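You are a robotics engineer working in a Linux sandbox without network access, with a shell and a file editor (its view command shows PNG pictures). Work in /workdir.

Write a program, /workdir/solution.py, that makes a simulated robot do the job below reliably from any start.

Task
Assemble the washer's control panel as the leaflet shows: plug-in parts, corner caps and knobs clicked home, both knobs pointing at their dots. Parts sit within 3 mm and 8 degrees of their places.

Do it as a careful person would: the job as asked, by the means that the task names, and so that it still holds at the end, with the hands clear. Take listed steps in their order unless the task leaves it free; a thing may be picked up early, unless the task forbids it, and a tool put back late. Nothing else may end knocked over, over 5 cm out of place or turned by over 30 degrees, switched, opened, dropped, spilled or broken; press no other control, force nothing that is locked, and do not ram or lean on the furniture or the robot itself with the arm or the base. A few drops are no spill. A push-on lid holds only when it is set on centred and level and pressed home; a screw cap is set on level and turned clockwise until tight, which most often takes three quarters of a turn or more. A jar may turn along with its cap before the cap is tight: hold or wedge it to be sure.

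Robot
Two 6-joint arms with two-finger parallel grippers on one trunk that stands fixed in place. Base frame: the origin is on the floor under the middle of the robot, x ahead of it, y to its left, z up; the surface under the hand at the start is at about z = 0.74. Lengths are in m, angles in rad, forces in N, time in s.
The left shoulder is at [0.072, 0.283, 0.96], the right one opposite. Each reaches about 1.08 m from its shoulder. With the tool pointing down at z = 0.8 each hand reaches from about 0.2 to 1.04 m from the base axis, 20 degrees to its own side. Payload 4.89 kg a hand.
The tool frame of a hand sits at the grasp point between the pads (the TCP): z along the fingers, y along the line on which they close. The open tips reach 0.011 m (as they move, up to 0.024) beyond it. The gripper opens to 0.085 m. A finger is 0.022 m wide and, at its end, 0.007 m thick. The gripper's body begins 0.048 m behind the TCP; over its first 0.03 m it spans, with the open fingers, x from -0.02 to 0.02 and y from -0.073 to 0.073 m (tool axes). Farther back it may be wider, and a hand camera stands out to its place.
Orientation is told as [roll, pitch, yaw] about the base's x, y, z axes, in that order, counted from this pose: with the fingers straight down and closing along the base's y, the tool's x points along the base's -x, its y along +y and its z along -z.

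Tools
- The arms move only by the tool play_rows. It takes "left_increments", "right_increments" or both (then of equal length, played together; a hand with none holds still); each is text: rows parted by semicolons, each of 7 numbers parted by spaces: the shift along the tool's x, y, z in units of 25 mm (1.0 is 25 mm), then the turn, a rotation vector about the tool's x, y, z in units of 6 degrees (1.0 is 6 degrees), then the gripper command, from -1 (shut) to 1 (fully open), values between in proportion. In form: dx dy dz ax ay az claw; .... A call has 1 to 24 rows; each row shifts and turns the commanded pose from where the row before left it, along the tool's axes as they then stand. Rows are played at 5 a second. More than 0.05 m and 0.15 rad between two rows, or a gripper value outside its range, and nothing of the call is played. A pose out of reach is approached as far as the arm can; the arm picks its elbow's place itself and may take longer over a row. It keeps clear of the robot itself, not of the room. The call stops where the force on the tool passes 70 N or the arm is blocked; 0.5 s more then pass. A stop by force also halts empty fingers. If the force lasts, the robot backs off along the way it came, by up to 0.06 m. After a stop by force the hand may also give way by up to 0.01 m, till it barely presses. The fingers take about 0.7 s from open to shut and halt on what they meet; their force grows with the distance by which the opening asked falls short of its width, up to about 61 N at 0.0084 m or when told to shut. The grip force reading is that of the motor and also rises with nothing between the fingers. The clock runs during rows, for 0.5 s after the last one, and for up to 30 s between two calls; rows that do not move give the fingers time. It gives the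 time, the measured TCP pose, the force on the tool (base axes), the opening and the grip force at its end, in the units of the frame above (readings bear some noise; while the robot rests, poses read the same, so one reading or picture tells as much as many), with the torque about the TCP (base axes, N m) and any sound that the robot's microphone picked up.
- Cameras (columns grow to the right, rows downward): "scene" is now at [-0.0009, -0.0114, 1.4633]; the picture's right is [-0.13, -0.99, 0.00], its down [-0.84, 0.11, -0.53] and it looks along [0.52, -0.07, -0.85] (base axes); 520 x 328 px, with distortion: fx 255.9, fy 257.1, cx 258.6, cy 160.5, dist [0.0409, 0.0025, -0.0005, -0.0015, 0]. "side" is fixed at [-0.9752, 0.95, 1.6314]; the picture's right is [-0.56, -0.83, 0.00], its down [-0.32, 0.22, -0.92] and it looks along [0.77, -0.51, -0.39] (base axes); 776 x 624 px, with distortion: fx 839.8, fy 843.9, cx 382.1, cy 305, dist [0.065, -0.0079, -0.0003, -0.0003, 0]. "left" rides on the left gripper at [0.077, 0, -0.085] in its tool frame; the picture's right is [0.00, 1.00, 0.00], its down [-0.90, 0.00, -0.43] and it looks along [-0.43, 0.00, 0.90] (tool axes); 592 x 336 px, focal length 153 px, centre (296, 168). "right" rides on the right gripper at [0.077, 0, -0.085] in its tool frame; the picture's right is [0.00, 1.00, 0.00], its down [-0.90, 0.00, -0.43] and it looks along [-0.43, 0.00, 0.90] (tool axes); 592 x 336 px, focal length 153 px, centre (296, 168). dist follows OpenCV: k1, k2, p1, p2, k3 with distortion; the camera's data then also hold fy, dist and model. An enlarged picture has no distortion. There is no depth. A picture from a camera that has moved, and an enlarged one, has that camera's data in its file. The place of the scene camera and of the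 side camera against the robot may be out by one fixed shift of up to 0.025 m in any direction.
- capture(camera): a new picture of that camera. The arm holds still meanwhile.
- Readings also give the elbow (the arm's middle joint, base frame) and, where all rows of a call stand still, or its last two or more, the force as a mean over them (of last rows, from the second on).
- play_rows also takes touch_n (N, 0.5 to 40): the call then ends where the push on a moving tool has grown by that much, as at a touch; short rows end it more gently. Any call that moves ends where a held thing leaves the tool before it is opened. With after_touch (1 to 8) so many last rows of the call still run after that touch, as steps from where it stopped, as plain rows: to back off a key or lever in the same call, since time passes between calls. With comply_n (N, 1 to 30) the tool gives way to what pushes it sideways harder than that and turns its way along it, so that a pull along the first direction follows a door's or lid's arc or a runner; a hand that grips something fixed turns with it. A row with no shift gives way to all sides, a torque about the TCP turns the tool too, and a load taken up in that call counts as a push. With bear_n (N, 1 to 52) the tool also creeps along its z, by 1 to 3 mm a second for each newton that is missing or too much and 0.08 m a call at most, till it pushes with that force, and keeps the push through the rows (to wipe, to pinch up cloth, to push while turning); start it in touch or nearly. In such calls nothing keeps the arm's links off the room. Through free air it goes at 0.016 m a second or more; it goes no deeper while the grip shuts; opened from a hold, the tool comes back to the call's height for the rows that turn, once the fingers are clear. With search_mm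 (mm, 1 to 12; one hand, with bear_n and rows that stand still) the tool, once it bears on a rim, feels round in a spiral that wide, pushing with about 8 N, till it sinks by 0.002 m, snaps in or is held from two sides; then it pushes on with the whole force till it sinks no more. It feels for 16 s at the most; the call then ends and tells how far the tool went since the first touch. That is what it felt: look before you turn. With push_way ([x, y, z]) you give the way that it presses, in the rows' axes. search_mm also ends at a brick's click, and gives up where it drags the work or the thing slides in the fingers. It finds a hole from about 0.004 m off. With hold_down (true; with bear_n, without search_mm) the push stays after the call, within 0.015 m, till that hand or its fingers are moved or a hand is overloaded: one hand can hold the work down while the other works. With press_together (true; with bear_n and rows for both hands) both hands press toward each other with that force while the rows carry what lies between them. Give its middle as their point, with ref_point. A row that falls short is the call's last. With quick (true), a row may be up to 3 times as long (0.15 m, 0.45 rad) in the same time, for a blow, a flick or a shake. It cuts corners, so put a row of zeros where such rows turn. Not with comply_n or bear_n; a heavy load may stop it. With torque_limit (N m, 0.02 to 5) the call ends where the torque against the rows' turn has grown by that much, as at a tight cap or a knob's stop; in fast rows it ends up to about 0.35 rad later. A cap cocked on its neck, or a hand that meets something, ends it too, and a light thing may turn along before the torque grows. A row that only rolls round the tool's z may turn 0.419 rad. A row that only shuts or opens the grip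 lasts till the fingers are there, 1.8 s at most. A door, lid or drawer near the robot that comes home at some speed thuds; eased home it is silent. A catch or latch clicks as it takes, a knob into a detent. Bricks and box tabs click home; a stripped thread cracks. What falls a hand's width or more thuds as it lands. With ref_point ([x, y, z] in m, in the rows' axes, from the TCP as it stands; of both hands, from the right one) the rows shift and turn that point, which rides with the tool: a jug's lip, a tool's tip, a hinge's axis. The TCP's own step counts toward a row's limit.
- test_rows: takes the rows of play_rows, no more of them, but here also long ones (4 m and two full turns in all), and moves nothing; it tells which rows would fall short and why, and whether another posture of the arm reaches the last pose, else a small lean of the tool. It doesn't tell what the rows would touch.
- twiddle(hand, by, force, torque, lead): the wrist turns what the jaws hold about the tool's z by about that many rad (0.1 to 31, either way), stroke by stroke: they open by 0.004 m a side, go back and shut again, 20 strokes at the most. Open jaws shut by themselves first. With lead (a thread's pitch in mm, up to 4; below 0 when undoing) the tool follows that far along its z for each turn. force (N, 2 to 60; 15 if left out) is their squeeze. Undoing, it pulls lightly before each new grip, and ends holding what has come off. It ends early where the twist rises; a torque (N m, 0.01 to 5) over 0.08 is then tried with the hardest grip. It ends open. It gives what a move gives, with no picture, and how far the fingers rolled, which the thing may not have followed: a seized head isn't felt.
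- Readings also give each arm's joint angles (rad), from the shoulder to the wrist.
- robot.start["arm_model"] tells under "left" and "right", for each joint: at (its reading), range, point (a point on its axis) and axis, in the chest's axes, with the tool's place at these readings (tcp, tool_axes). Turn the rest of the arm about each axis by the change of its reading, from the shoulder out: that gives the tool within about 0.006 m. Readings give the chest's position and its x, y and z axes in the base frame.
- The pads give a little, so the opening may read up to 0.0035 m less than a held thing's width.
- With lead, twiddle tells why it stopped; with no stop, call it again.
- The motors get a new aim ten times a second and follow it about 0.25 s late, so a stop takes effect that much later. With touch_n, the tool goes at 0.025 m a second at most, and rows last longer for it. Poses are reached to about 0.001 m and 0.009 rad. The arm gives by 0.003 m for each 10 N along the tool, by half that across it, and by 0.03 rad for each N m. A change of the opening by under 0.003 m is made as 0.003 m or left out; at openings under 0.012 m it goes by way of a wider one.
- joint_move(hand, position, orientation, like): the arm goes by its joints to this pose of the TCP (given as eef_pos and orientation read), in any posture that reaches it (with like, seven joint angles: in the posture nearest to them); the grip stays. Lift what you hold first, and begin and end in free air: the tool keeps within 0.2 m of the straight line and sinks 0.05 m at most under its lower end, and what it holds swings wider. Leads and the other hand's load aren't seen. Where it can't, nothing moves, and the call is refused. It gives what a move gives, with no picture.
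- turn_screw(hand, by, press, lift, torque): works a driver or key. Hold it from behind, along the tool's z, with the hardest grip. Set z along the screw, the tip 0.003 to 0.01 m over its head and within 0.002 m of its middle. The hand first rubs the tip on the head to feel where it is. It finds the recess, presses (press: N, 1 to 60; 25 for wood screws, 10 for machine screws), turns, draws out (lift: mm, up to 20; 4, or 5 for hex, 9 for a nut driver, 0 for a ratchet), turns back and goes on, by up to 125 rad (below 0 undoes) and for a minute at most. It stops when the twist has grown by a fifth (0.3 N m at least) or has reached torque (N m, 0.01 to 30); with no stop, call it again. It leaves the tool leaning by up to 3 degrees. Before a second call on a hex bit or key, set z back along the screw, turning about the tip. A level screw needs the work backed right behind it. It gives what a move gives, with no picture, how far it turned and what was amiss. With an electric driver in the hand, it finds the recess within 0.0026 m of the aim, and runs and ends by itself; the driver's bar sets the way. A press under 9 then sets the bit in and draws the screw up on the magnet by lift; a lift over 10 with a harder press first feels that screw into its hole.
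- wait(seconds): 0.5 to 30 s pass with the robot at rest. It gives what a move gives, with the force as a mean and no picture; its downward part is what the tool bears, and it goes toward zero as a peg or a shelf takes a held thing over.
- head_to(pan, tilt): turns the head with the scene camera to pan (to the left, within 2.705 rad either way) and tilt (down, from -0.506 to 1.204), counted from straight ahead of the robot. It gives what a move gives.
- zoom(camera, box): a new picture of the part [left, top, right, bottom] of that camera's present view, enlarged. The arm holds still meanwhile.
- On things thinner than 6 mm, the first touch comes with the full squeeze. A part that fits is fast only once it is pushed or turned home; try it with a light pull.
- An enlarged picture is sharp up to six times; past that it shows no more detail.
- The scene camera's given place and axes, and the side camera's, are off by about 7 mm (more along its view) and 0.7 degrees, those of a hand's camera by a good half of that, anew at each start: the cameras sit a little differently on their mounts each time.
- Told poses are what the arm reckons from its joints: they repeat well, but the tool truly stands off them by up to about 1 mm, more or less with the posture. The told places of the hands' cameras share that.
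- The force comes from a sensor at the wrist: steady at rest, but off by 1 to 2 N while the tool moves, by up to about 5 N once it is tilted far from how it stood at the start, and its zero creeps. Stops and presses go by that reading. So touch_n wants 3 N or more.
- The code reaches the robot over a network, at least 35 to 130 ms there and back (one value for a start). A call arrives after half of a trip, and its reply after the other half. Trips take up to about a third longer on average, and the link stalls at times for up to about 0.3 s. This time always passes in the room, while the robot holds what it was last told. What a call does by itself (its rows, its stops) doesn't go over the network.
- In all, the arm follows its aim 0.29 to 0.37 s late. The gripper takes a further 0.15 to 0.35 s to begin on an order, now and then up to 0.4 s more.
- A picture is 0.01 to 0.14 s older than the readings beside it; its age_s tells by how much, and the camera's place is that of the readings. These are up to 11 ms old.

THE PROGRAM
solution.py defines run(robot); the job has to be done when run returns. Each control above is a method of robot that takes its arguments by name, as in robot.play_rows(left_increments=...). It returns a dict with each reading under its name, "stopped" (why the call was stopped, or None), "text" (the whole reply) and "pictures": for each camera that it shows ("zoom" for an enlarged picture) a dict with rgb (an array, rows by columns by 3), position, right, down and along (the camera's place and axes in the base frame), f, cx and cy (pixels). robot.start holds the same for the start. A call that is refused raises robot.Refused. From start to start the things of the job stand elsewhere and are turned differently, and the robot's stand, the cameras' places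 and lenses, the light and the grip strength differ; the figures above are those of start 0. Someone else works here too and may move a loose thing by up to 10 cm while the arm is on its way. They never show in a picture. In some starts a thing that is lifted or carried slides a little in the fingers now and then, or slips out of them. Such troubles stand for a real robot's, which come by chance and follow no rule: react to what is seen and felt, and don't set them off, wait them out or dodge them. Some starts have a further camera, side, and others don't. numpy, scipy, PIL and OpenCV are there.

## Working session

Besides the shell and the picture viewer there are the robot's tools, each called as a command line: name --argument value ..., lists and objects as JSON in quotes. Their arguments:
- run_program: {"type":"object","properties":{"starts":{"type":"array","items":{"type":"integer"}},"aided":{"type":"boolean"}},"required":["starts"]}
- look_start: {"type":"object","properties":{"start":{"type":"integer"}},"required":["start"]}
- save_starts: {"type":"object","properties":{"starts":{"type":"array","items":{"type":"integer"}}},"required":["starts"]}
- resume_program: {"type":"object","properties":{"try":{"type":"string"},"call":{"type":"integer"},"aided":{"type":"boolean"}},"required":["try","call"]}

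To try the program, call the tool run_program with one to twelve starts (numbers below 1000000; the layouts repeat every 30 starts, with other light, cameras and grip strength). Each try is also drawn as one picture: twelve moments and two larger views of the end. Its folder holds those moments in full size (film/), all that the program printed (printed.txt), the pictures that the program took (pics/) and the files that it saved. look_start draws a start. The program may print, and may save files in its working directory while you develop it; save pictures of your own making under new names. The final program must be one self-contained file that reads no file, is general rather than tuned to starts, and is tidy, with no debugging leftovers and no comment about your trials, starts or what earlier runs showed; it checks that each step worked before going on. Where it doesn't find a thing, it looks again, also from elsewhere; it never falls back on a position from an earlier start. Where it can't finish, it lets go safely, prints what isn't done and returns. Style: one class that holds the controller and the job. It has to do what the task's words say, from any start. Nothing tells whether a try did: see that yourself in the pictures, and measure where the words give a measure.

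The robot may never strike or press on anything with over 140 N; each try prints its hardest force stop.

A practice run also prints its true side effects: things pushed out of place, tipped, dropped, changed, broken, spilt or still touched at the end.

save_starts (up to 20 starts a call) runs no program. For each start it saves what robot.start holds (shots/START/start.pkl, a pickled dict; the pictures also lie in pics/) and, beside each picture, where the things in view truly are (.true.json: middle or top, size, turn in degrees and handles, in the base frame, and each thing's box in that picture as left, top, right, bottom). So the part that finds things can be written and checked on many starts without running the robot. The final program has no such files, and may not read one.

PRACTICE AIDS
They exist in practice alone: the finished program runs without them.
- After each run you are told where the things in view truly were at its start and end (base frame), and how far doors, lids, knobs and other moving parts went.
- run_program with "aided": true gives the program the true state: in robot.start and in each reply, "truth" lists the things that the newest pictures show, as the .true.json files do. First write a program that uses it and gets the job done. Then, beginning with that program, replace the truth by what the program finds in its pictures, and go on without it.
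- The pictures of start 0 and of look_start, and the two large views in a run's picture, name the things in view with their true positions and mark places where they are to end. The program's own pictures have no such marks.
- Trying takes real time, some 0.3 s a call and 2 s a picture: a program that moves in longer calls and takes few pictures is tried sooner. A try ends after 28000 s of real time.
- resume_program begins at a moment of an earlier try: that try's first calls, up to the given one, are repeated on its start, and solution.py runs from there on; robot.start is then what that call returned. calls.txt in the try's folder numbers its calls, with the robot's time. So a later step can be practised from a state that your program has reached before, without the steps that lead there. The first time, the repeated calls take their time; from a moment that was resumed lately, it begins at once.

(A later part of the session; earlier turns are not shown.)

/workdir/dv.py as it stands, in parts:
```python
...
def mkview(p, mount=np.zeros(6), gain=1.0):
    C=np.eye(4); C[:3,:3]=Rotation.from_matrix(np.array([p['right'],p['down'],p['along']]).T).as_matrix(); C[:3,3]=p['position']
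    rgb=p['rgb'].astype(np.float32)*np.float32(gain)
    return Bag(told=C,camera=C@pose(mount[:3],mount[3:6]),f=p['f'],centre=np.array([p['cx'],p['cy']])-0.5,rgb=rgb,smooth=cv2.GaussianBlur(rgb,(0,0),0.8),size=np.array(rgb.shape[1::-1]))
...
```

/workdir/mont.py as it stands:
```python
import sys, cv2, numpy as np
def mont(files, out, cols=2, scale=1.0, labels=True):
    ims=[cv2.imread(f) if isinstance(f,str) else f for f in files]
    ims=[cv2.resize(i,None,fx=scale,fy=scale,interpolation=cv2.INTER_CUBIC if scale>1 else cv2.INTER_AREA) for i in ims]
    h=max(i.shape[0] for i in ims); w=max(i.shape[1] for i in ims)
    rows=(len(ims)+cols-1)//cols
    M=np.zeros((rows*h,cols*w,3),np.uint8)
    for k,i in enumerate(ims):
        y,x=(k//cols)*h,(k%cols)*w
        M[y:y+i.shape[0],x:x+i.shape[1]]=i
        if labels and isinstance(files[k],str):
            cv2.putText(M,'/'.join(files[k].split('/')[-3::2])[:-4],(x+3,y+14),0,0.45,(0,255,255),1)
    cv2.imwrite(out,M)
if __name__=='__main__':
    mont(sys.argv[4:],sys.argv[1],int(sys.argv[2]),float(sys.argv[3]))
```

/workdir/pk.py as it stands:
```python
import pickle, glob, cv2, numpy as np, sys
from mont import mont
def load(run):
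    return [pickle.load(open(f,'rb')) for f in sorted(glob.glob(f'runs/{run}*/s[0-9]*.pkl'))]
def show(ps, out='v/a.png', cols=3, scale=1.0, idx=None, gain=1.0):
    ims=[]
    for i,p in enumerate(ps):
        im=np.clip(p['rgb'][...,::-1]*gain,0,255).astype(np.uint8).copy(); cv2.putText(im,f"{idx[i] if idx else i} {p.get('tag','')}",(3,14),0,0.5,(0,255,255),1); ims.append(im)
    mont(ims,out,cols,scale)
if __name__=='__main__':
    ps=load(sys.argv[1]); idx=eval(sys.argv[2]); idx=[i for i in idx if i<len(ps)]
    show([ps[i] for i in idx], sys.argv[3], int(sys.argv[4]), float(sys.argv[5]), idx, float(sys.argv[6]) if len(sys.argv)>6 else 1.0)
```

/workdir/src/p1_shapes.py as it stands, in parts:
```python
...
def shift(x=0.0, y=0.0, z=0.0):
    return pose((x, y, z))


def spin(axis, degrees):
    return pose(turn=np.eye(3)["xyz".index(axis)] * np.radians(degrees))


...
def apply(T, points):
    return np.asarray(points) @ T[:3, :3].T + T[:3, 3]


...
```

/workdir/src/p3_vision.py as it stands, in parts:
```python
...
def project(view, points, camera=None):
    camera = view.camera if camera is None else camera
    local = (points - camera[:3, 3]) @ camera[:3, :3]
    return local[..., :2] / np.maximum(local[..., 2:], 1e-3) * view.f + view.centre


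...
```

View /workdir/v/a.png

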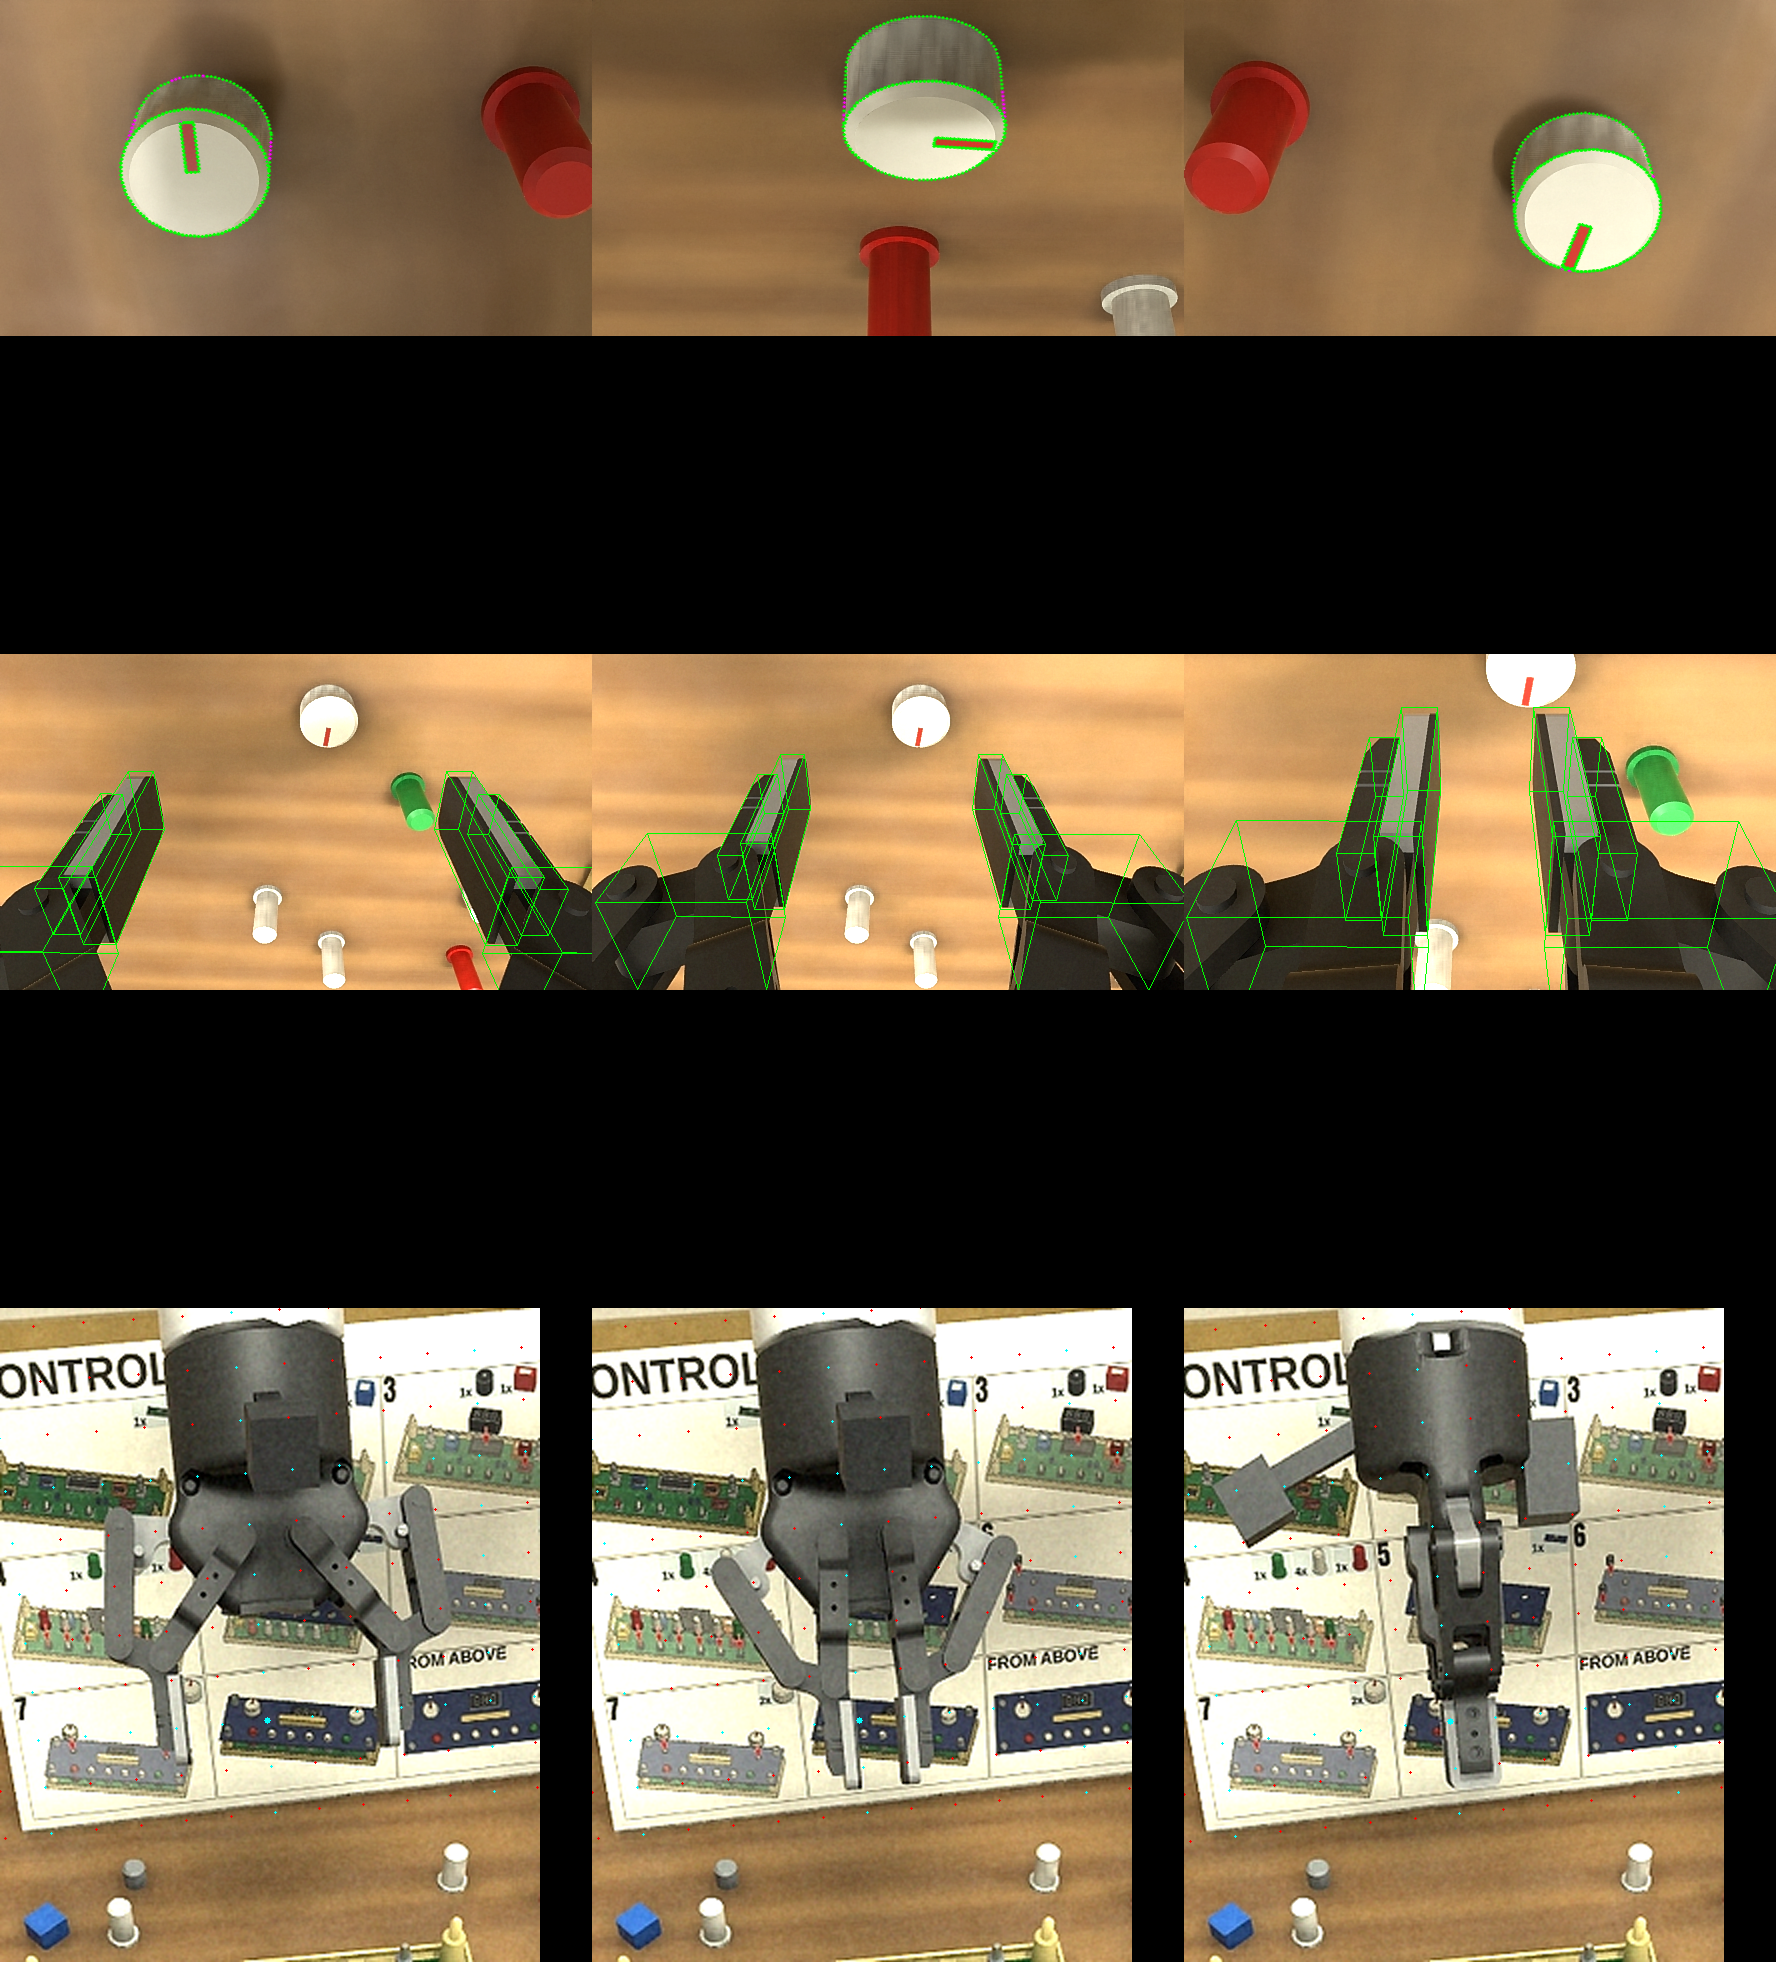

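```bash
cd /workdir
python3 - <<'EOF'
from dv import *
from scipy.optimize import least_squares
p=load('005')[4]; v=mkview(p)
uv=(np.array([[793,704],[1131,666],[1140,404],[743,422]])-[624,392])/1.2
import json
j=json.load(open('runs/003_start0/pics/001_zoom.json')); j['rgb']=cv2.imread('runs/003_start0/pics/001_zoom.png'); v2=mkview(j)
uv2=np.array([[167,479],[658,423],[95,66]])/1.5
def pts(x): return apply(shift(x[0],x[1],0.74)@spin('z',x[2])@spin('y',x[3]),np.array([[0,x[4]/2,0],[0,-x[4]/2,0],[0,-x[4]/2,x[5]],[0,x[4]/2,x[5]]]))
r=least_squares(lambda x:(project(v2,pts(x)[[0,1,3]])-uv2).ravel(),[.7,-.1,0,15,.42,.3]); print(r.x,r.fun)
import glob
off=[]
for s in range(30):
    th={}
    for f in glob.glob(f'shots/{s}/pics/*.true.json'):
        for t in json.load(open(f))['things']: th[(t['name'],tuple(t['centre']))]=t
    b=[t for t in th.values() if t['name']=='control board'][0]
    P=np.array([t['centre'] for t in th.values()]); off.append(P-b['centre'])
    d=pickle.load(open(f'shots/{s}/start.pkl','rb'))
    if s in(1,11,23,25): print(s,d['left_eef_pos'],d['right_eef_pos'],d['chest position'],d['pictures']['scene']['f'],d['pictures']['left']['f'],d['pictures']['left']['rgb'].shape,d['pictures']['scene']['rgb'].shape,d['left_orientation'],d['right_joint angles'])
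    assert d['pictures']['left']['rgb'].shape==(336,592,3) and d['pictures']['scene']['rgb'].shape==(328,520,3)
    assert all(abs(t['foot_top_z'][1]-t['foot_top_z'][0]-min(t['size'][:2]))<0.0015 for t in th.values() if t['tilt']==90)
off=np.vstack(off); print(off.min(0),off.max(0))
EOF
```

```text
[ 0.70372499 -0.11641612  1.19692427 32.63326763  0.4196698   0.30082747] [ 1.42108547e-14 -5.68434189e-14  5.68434189e-14  0.00000000e+00
  3.55271368e-14  5.68434189e-14]
1 [0.5392, 0.4589, 1.0149] [0.5566, -0.0651, 1.0478] [-0.0001, 0.0, 0.9599] 254.4 152.8 (336, 592, 3) (328, 520, 3) [0.0, 0.0, 0.0] [0.4, 0.267, 0.0, 1.511, 1.778, 1.571, 0.4]
11 [0.5018, 0.2492, 1.0678] [0.5671, -0.2126, 1.023] [-0.0001, -0.0001, 0.9598] 205.1 152.8 (336, 592, 3) (328, 520, 3) [0.0, 0.004, 0.0] [0.141, 0.134, 0.0, 1.738, 1.873, 1.571, 0.143]
23 [0.6168, 0.3108, 1.0039] [0.5335, -0.1726, 1.0537] [0.0001, 0.0001, 0.9599] 224.8 152.8 (336, 592, 3) (328, 520, 3) [0.0, 0.0, 0.0] [0.229, 0.082, 0.0, 1.714, 1.798, 1.571, 0.229]
25 [0.6529, 0.2009, 1.0654] [0.5821, -0.3653, 1.0287] [0.0, -0.0002, 0.96] 269.8 152.8 (336, 592, 3) (328, 520, 3) [0.0, 0.0, -0.002] [-0.152, 0.075, 0.0, 1.787, 1.864, 1.574, -0.15]
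[-0.279 -0.53  -0.023] [0.233 0.472 0.   ]
```

```bash
cd /workdir && ls && cat src/p1_shapes.py
```

```text
ba0.py
devlib.py
dv.py
ex1.py
ex2.py
ex3.py
ex4.py
geo.py
geo1.pkl
geo1.py
geo2.py
geo3.py
geo4.py
he0.npy
he0L.npy
mont.py
pics
pk.py
runs
shots
solution.py
src
start0
v
from types import SimpleNamespace as Bag

import cv2
import numpy as np
from scipy.spatial.transform import Rotation

MM = 1e-3
UP = np.array([0.0, 0.0, 1.0])
TABLE_Z = 0.74

# ---------------------------------------------------------------- poses (4 x 4 matrices)


def pose(at=(0, 0, 0), turn=(0, 0, 0)):
    T = np.eye(4)
    T[:3, :3] = cv2.Rodrigues(np.array(turn, float))[0]
    T[:3, 3] = at
    return T


def shift(x=0.0, y=0.0, z=0.0):
    return pose((x, y, z))


def spin(axis, degrees):
    return pose(turn=np.eye(3)["xyz".index(axis)] * np.radians(degrees))


def inverse(T):
    return np.linalg.inv(T)


def apply(T, points):
    return np.asarray(points) @ T[:3, :3].T + T[:3, 3]


def turn_of(T):
    return Rotation.from_matrix(T[:3, :3]).as_rotvec()


def nudged(T, step):
    """T shifted by step[:3] and turned about its own origin by step[3:], both in the outer frame's axes."""
    out = pose(turn=step[3:]) @ T
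    out[:3, 3] = T[:3, 3] + step[:3]
    return out


def unit(v):
    return v / (np.linalg.norm(v, axis=-1, keepdims=True) + 1e-12)


# ---------------------------------------------------------------- solids (sizes given in mm)

PAINT = {
    "table": (105, 72, 45), "cream": (185, 165, 100), "pcb": (35, 85, 42), "black": (38, 36, 33),
    "slate": (60, 57, 54), "yellow": (195, 155, 30), "orange": (200, 95, 28), "blue": (42, 78, 145),
    "red": (165, 35, 28), "green": (35, 115, 45), "white": (195, 188, 168), "grey": (112, 110, 104),
    "steel": (135, 130, 118), "navy": (58, 62, 98), "violet": (50, 55, 110), "finger": (36, 32, 28),
}


def solid(lower, upper, paint, holes=(), smooth=False):
    """A convex solid between two like polygons, less the solids in holes."""
    lower, upper = lower * MM, upper * MM
    sides = unit(np.cross(np.roll(lower, -1, 0) - lower, upper - lower))
    normals = np.vstack([sides, -UP, UP])
    offsets = np.r_[(sides * lower).sum(1), -lower[0, 2], upper[0, 2]]
    corners = np.vstack([lower, upper])
    middle = corners.mean(0)
    return Bag(lower=lower, upper=upper, normals=normals, offsets=offsets, middle=middle, holes=holes, smooth=smooth,
               radius=np.linalg.norm(corners - middle, axis=1).max(), colour=np.array(PAINT[paint], float))


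def block(x, y, z0, z1, size, paint, top=None, holes=()):
    square = np.array([[-1, -1], [1, -1], [1, 1], [-1, 1]]) / 2
    rings = [np.c_[square * s + (x, y), np.full(4, z)] for s, z in ((size, z0), (top or size, z1))]
    return solid(*rings, paint, holes)


def rod(x, y, z0, z1, width, paint, top=None, holes=()):
    angles = np.arange(24) * np.pi / 12
    circle = np.c_[np.cos(angles), np.sin(angles)] * 0.503
    rings = [np.c_[circle * w + (x, y), np.full(24, z)] for w, z in ((width, z0), (top or width, z1))]
    return solid(*rings, paint, holes, smooth=True)
```

```bash
cd /workdir && cat src/p3_vision.py && cat dv.py && cat devlib.py && cat pk.py
```

```text
# ---------------------------------------------------------------- predicting what a camera sees


def project(view, points, camera=None):
    camera = view.camera if camera is None else camera
    local = (points - camera[:3, 3]) @ camera[:3, :3]
    return local[..., :2] / np.maximum(local[..., 2:], 1e-3) * view.f + view.centre


def rays(view, pixels):
    pixels = np.asarray(pixels, float)
    return unit(np.concatenate([(pixels - view.centre) / view.f, np.ones(pixels.shape[:-1] + (1,))], -1)
                @ view.camera[:3, :3].T)


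def on_plane(view, pixels, z):
    way, eye = rays(view, pixels), view.camera[:3, 3]
    return eye + way * ((z - eye[2]) / np.minimum(way[..., 2:], -1e-3))


def in_frame(view, pixels, margin=3):
    return ((pixels >= margin) & (pixels <= view.size - 1 - margin)).all(-1)


def span(body, eye, ways):
    """Where rays enter and leave a convex solid, and through which faces."""
    rate = ways @ body.normals.T
    rate[np.abs(rate) < 1e-9] = 1e-9
    reach = (body.offsets - body.normals @ eye) / rate
    entries, exits = np.where(rate < 0, reach, -np.inf), np.where(rate > 0, reach, np.inf)
    return entries.max(1), exits.min(1), entries.argmax(1), exits.argmin(1)


def cast(scene, eye, ways):
    """Distance, shaded colour and index in scene (-1: the table) of what each ray meets first."""
    depth = np.where(ways[:, 2] < -1e-3, (TABLE_Z - 0.5 * MM - eye[2]) / np.minimum(ways[:, 2], -1e-3), 9.0)
    colour = np.tile(np.array(PAINT["table"], float), (len(ways), 1))
    owner = np.full(len(ways), -1)
    for index, (model, T) in enumerate(scene):
        start, local = apply(inverse(T), eye), ways @ T[:3, :3]
        for body in model:
            to_middle = body.middle - start
            near = np.flatnonzero(to_middle @ to_middle - (local @ to_middle) ** 2 < body.radius ** 2)
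            if not len(near):
                continue
            enter, leave, face, _ = span(body, start, local[near])
            normal = body.normals[face]
            for hole in body.holes:
                first, last, _, wall = span(hole, start, local[near])
                within = (first <= enter + 1e-6) & (enter < last)
                enter = np.where(within, last + 2e-6, enter)
                normal[within] = -hole.normals[wall[within]]
            hit = (enter < leave) & (enter > 0) & (enter < depth[near])
            depth[near[hit]], owner[near[hit]] = enter[hit], index
            colour[near[hit]] = body.colour * (0.6 + 0.4 * (normal[hit] @ T[2, :3]))[:, None]
    return depth, colour, owner


def segments(body, eye):
    """The creases of a solid and, if it is round, the two lines of its outline."""
    facing = body.normals[:-2] @ eye > body.offsets[:-2]
    upright = facing != np.roll(facing, 1) if body.smooth else np.ones(len(facing), bool)
    return (np.vstack([body.lower, body.upper, body.lower[upright]]),
            np.vstack([np.roll(body.lower, -1, 0), np.roll(body.upper, -1, 0), body.upper[upright]]))


def tones(rgb):
    """Colours as two hue values and a weak brightness value, so that shadows count for little."""
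    mix = np.array([[0.71, -0.71, 0.0], [0.41, 0.41, -0.82], [0.2, 0.2, 0.2]], np.float32)
    return np.log(np.asarray(rgb, np.float32) + 10.0) @ mix.T


def outline(view, model, T, others=(), spacing=5.0):
    """Points on the model's visible edges, each with its direction in the picture and the contrast expected."""
    eye = view.camera[:3, 3]
    local_eye = apply(inverse(T), eye)
    lines = [segments(b, local_eye) for body in model for b in (body, *body.holes)]
    a, b = np.vstack([line[0] for line in lines]), np.vstack([line[1] for line in lines])
    run = project(view, apply(T, b)) - project(view, apply(T, a))
    length = np.minimum(np.linalg.norm(run, axis=1), 1500.0)
    ends = np.cumsum(length)
    marks = np.arange(spacing / 2, ends[-1], spacing)
    k = np.searchsorted(ends, marks)
    points = b[k] + (a[k] - b[k]) * ((ends[k] - marks) / length[k])[:, None]
    pixels = project(view, apply(T, points))
    keep = in_frame(view, pixels)
    points, pixels, normals = points[keep], pixels[keep], unit(run[k[keep]])[:, ::-1] * (1, -1)
    depth, colour, owner = (x.reshape(3, len(points), *x.shape[1:]) for x in cast(
        [(model, T), *others], eye, rays(view, np.vstack([pixels, pixels - 1.5 * normals, pixels + 1.5 * normals]))))
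    contrast = tones(colour[2]) - tones(colour[1])
    strength = np.linalg.norm(contrast, axis=1)
    distance = np.linalg.norm(apply(T, points) - eye, axis=1)
    keep = (depth[0] > distance - 0.4 * MM) & (strength > 0.1) & (owner == 0).any(0)
    keep &= ~((owner > 0) & (depth < distance - 3 * MM)).any(0)
    return Bag(view=view, points=points[keep], normals=normals[keep], contrast=unit(contrast[keep]),
               strength=strength[keep])


# ---------------------------------------------------------------- fitting models to pictures


def sample(image, pixels):
    pixels = np.asarray(pixels, np.float32)
    flat = pixels.reshape(-1, 2)
    rows = np.vstack([flat, np.zeros((-len(flat) % 256 + 256, 2), np.float32)]).reshape(-1, 256, 2)
    values = cv2.remap(image, rows, None, cv2.INTER_LINEAR, borderMode=cv2.BORDER_REPLICATE)
    return values.reshape(-1, *image.shape[2:])[:len(flat)].reshape(*pixels.shape[:-1], *image.shape[2:])


def match(edges, T, reach):
    """Find each predicted edge point in the picture, within reach pixels across the edge."""
    view, steps = edges.view, np.arange(-reach - 3, reach + 4)
    pixels = project(view, apply(T, edges.points))
    across = pixels[:, None] + steps[:, None] * edges.normals[:, None]
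    along = 1.5 * edges.normals[:, None, ::-1] * (1, -1)
    profile = sum(sample(view.smooth, across + side * along) for side in (-1, 0, 1)) / 3
    toned = tones(profile)
    score = np.einsum("nkc,nc->nk", toned[:, 4:] - toned[:, :-4], edges.contrast)[:, 1:-1]
    slope = np.linalg.norm(profile[:, 2:] - profile[:, :-2], axis=2)[:, 1:-1]
    before, peak, after = slope[:, :-2], slope[:, 1:-1], slope[:, 2:]
    score = np.where((peak >= before) & (peak > after), score / np.minimum(edges.strength, 0.6)[:, None], 0.0)
    best = (np.minimum(score, 0.8) * (1 - 0.4 * (steps[3:-3] / reach) ** 2)).argmax(1)
    rows = np.arange(len(best))
    before, peak, after = before[rows, best], peak[rows, best], after[rows, best]
    offset = steps[3:-3][best] + np.clip((after - before) / (4 * peak - 2 * before - 2 * after + 1e-6), -0.5, 0.5)
    edges.found = pixels + offset[:, None] * edges.normals
    edges.weight = np.clip((score[rows, best] - 0.1) / 0.3, 0.0, 1.0)
    return edges


def misses(edges, T, camera=None):
    return ((project(edges.view, apply(T, edges.points), camera) - edges.found) * edges.normals).sum(1)


def solve(residuals, weight, leeway, scale):
    """Robust least squares from zero; leeway is how far each unknown is expected to be from it."""
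    leeway = np.asarray(leeway, float)
    x, free = np.zeros(len(leeway)), np.flatnonzero(leeway > 0)
    for _ in range(2):
        r = residuals(x)
        J = np.array([(residuals(x + 1e-5 * np.eye(len(x))[i]) - r) / 1e-5 for i in free]).T
        step = np.zeros(len(free))
        for _ in range(6):
            w = weight / (1 + ((r + J @ step) / scale) ** 2) ** 2
            step = -np.linalg.solve(J.T @ (J * w[:, None]) + np.diag(leeway[free] ** -2),
                                    J.T @ (w * r) + x[free] * leeway[free] ** -2)
        x[free] += step
    return x


FLAT = (0.01, 0.01, 0, 0, 0, 0.2)


def fit(views, model, T, others=(), leeway=FLAT, reaches=(8, 4, 3), axes=np.eye(3)):
    """Settle the model on its edges; gives its pose, the share of the edges that agree and their number."""
    def moved(x):
        return nudged(T, np.r_[axes @ x[:3], axes @ x[3:]])

    share, count = 0.0, 0
    for reach in reaches:
        sets = [match(e, T, reach) for e in (outline(v, model, T, others) for v in views) if len(e.points)]
        count = sum(len(e.points) for e in sets)
        if count < 12:
            return Bag(pose=T, share=0.0, count=count)
        weight = np.concatenate([e.weight for e in sets])
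        T = moved(solve(lambda x: np.concatenate([misses(e, moved(x)) for e in sets]), weight, leeway, reach / 2))
        share = np.mean((np.abs(np.concatenate([misses(e, T) for e in sets])) < 1.3) * weight)
    return Bag(pose=T, share=share, count=count)


def sweep(view, model, poses, others=(), radius=0.01):
    """Slide the model over the table round each of the poses; gives (score, pose) for each, the best first."""
    pixel = np.linalg.norm(poses[0][:3, 3] - view.camera[:3, 3]) / view.f
    step = max(2.0 * pixel, radius / 12)
    toned = tones(cv2.GaussianBlur(view.rgb, (0, 0), 0.6 * step / pixel))
    slopes = [cv2.Sobel(toned, cv2.CV_32F, *order) * (0.3 * step / pixel) for order in ((1, 0), (0, 1))]
    line = np.arange(-np.ceil(radius / step), np.ceil(radius / step) + 1) * step
    grid = np.array([(x, y, 0.0) for x in line for y in line])
    results = []
    for T in poses:
        edges = outline(view, model, T, others, spacing=6.0)
        if len(edges.points) < 10:
            results.append((0.0, T))
            continue
        some = slice(None, None, len(edges.points) // 250 + 1)
        pixels = project(view, apply(T, edges.points[some]) + grid[:, None])
        score = sum((sample(slope, pixels) * edges.contrast[some]).sum(2) * edges.normals[some, i]
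                    for i, slope in enumerate(slopes))
        score = (np.clip(score / np.minimum(edges.strength[some], 0.6), -0.3, 1.0) * in_frame(view, pixels, 0)).mean(1)
        results.append((score.max(), shift(*grid[score.argmax()]) @ T))
    return sorted(results, key=lambda result: -result[0])
# offline helpers
import sys, pickle, glob
exec(open('/workdir/src/p1_shapes.py').read())
import os
if os.path.exists('/workdir/src/p2_models.py'): exec(open('/workdir/src/p2_models.py').read())
exec(open('/workdir/src/p3_vision.py').read())
from pk import load, show
from mont import mont
def mkview(p, mount=np.zeros(6), gain=1.0):
    C=np.eye(4); C[:3,:3]=Rotation.from_matrix(np.array([p['right'],p['down'],p['along']]).T).as_matrix(); C[:3,3]=p['position']
    rgb=p['rgb'].astype(np.float32)*np.float32(gain)
    return Bag(told=C,camera=C@pose(mount[:3],mount[3:6]),f=p['f'],centre=np.array([p['cx'],p['cy']])-0.5,rgb=rgb,smooth=cv2.GaussianBlur(rgb,(0,0),0.8),size=np.array(rgb.shape[1::-1]))
def draw(view, items, k=2, gain=1.3):
    im=cv2.resize(np.clip(view.rgb[...,::-1]*gain,0,255).astype(np.uint8),None,fx=k,fy=k,interpolation=cv2.INTER_CUBIC)
    for model,T,others in items:
        e=outline(view,model,T,others,4.0)
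        if not len(e.points): continue
        match(e,T,3); ok=(np.abs(misses(e,T))<1.3)&(e.weight>0.5)
        for p,o in zip(project(view,apply(T,e.points)),ok):
            cv2.circle(im,tuple(np.int32(((p+0.5)*k-0.5)*16)),14,(0,255,0) if o else (255,0,255),-1,cv2.LINE_AA,4)
    return im
import numpy as np, json
from scipy.spatial.transform import Rotation as Rot
R0 = np.diag([-1.0, 1.0, -1.0])
CAM_T = np.array([0.077, 0, -0.085])
def rot(axis, a):
    return Rot.from_rotvec(np.eye(3)['xyz'.index(axis)] * a).as_matrix()
def down(yaw=0, pitch=0, roll=0):
    return rot('z', np.radians(yaw)) @ rot('y', np.radians(pitch)) @ rot('x', np.radians(roll)) @ R0
class Dev:
    def __init__(s, robot):
        s.r = robot; s.last = robot.start; s.claw = {'left': 1.0, 'right': 1.0}; s.n = 0
    def pose(s, h):
        return np.array(s.last[h + '_eef_pos'], float), Rot.from_euler('xyz', s.last[h + '_orientation']).as_matrix() @ R0
    def rows(s, p0, Ra, p1, Rb, claw, step=0.04, turn=0.13):
        rv = Rot.from_matrix(Ra.T @ Rb).as_rotvec()
        n = max(1, int(np.ceil(max(np.linalg.norm(p1 - p0) / step, np.linalg.norm(rv) / turn))))
        out = []
        for i in range(n):
            R = Ra @ Rot.from_rotvec(rv * i / n).as_matrix()
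            out.append([*(R.T @ (p1 - p0) / n / 0.025), *(rv / n / np.radians(6)), claw])
        return out
    def play(s, h, rows, **kw):
        for i in range(0, len(rows), 24):
            s.last = s.r.play_rows(**{h + '_increments': ';'.join(' '.join('%.5f' % v for v in r) for r in rows[i:i + 24])}, **kw)
            if s.last['stopped']:
                print('STOP', s.last['stopped']); break
        return s.last
    def go(s, h, p, R=None, claw=None, step=0.04, turn=0.13, **kw):
        p0, Ra = s.pose(h)
        if R is None: R = Ra
        if claw is not None: s.claw[h] = claw
        return s.play(h, s.rows(p0, Ra, np.array(p, float), R, s.claw[h], step, turn), **kw)
    def grip(s, h, claw, n=1):
        s.claw[h] = claw
        return s.play(h, [[0] * 6 + [claw]] * n)
    def zoom_at(s, cam, uv, k=6.0, size=(592, 336)):
        w, h = size[0] / k / 2, size[1] / k / 2
        u = np.clip(uv[0], w, size[0] - w); v = np.clip(uv[1], h, size[1] - h)
        r = s.r.zoom(camera=cam, box=[float(u - w), float(v - h), float(u + w), float(v + h)])
        return r['pictures']['zoom']
    def look(s, h, X, R, dist=0.13, k=4.0, off=0.0, move=True):
        a = np.radians(25.4 + off)
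        ray = np.array([-np.sin(a), 0, np.cos(a)])
        if move: s.go(h, np.array(X) - R @ (CAM_T + ray * dist), R)
        return s.zoom_at(h, (296, 168 + 152.8 * np.tan(np.radians(off))), k)

class Kin:
    def __init__(s, start, h):
        m = start['arm_model'][h]
        k = [0, 1, 3, 4, 5, 6]
        s.at = np.array(m['at'])[k]; s.rng = np.array(m['range'])[k]
        C = np.array(start['chest axes']).T; c = np.array(start['chest position'])
        s.pt = np.array(m['point'])[k] @ C.T + c; s.ax = np.array(m['axis'])[k] @ C.T
        s.ax /= np.linalg.norm(s.ax, axis=1)[:, None]
        s.p0 = C @ np.array(m['tcp']) + c; s.R0 = Rot.from_matrix(C @ np.array(m['tool_axes']).T).as_matrix()
    def fk(s, q):
        Rs = Rot.from_rotvec(s.ax * (q - s.at)[:, None]).as_matrix()
        R = np.eye(3); t = np.zeros(3); P = []; A = []
        for i in range(6):
            P.append(R @ s.pt[i] + t); A.append(R @ s.ax[i])
            t = t + R @ (s.pt[i] - Rs[i] @ s.pt[i]); R = R @ Rs[i]
        return R @ s.p0 + t, R @ s.R0, np.array(P), np.array(A)
    def ik(s, p, R, q):
        q = np.array(q, float)
        for it in range(60):
            pp, RR, P, A = s.fk(q)
            e = np.r_[p - pp, 0.3 * Rot.from_matrix(R @ RR.T).as_rotvec()]
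            if np.linalg.norm(e) < 1e-4: break
            J = np.vstack([np.cross(A, pp - P).T, 0.3 * A.T])
            dq = np.linalg.solve(J.T @ J + 1e-4 * np.eye(6), J.T @ e)
            q += dq / max(1, np.abs(dq).max() / 0.3)
        else:
            return None
        q[5] = (q[5] + np.pi) % (2 * np.pi) - np.pi
        return q
def fly(s, h, p, R, claw=None):
    if not hasattr(s, 'kin'): s.kin = {k: Kin(s.r.start, k) for k in ('left', 'right')}
    K = s.kin[h]; q0 = np.array(s.last[h + '_joint angles'])[[0, 1, 3, 4, 5, 6]]
    p = np.array(p, float); p0, Ra = s.pose(h)
    qn = q0.copy(); qn[3] = qn[1] + qn[2]; qn[4] = 1.57
    d = K.fk(qn)[1]; yaw = np.arctan2(-R[0, 1], R[1, 1]) - np.arctan2(-d[0, 1], d[1, 1])
    qn[5] += yaw if h == 'left' else -yaw
    q1 = K.ik(p, R, qn)
    if q1 is None or (q1 < K.rng[:, 0]).any() or (q1 > K.rng[:, 1]).any():
        print('unreachable', p, q1); return False
    if claw is not None: s.claw[h] = claw
    n = max(1, int(np.ceil(max(np.linalg.norm(p - p0) / 0.04, np.abs(q1 - q0).sum() / 0.13))))
    rows = []; pa = p0
    for i in range(1, n + 1):
        pb = p0 + (p - p0) * i / n; Rb = K.fk(q0 + (q1 - q0) * i / n)[1] if i < n else R
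        rows += s.rows(pa, Ra, pb, Rb, s.claw[h], 0.048, 0.145); pa, Ra = pb, Rb
    s.play(h, rows + [[0] * 6 + [s.claw[h]]] * 2)
    return True
Dev.fly = fly
def shot(s, h, X, R, dist, k, off=0.0, tag=''):
    a = np.radians(25.4 + off)
    ray = np.array([-np.sin(a), 0, np.cos(a)])
    if not s.fly(h, np.array(X) - R @ (CAM_T + ray * dist), R): return
    return s.snap(h, (296, 168 + 152.8 * np.tan(np.radians(off))), k, tag)
def snap(s, h, uv, k, tag='', cam=None, size=(592, 336)):
    import pickle
    p = s.zoom_at(cam or h, uv, k, size) if k > 1 else s.r.capture(camera=cam or h)['pictures'][cam or h]
    p = dict(p); p['tag'] = tag; p['hand'] = h; p['read'] = {k: v for k, v in s.last.items() if k not in ('pictures', 'text')}
    pickle.dump(p, open('s%03d.pkl' % s.n, 'wb')); s.n += 1
    return p
Dev.shot = shot; Dev.snap = snap
def proj(p, X):
    d = np.array(X) - p['position']
    return np.array([p['cx'] + p['f'] * (d @ p['right']) / (d @ p['along']), p['cy'] + p['f'] * (d @ p['down']) / (d @ p['along'])])
import pickle, glob, cv2, numpy as np, sys
from mont import mont
def load(run):
    return [pickle.load(open(f,'rb')) for f in sorted(glob.glob(f'runs/{run}*/s[0-9]*.pkl'))]
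def show(ps, out='v/a.png', cols=3, scale=1.0, idx=None, gain=1.0):
    ims=[]
    for i,p in enumerate(ps):
        im=np.clip(p['rgb'][...,::-1]*gain,0,255).astype(np.uint8).copy(); cv2.putText(im,f"{idx[i] if idx else i} {p.get('tag','')}",(3,14),0,0.5,(0,255,255),1); ims.append(im)
    mont(ims,out,cols,scale)
if __name__=='__main__':
    ps=load(sys.argv[1]); idx=eval(sys.argv[2]); idx=[i for i in idx if i<len(ps)]
    show([ps[i] for i in idx], sys.argv[3], int(sys.argv[4]), float(sys.argv[5]), idx, float(sys.argv[6]) if len(sys.argv)>6 else 1.0)
```

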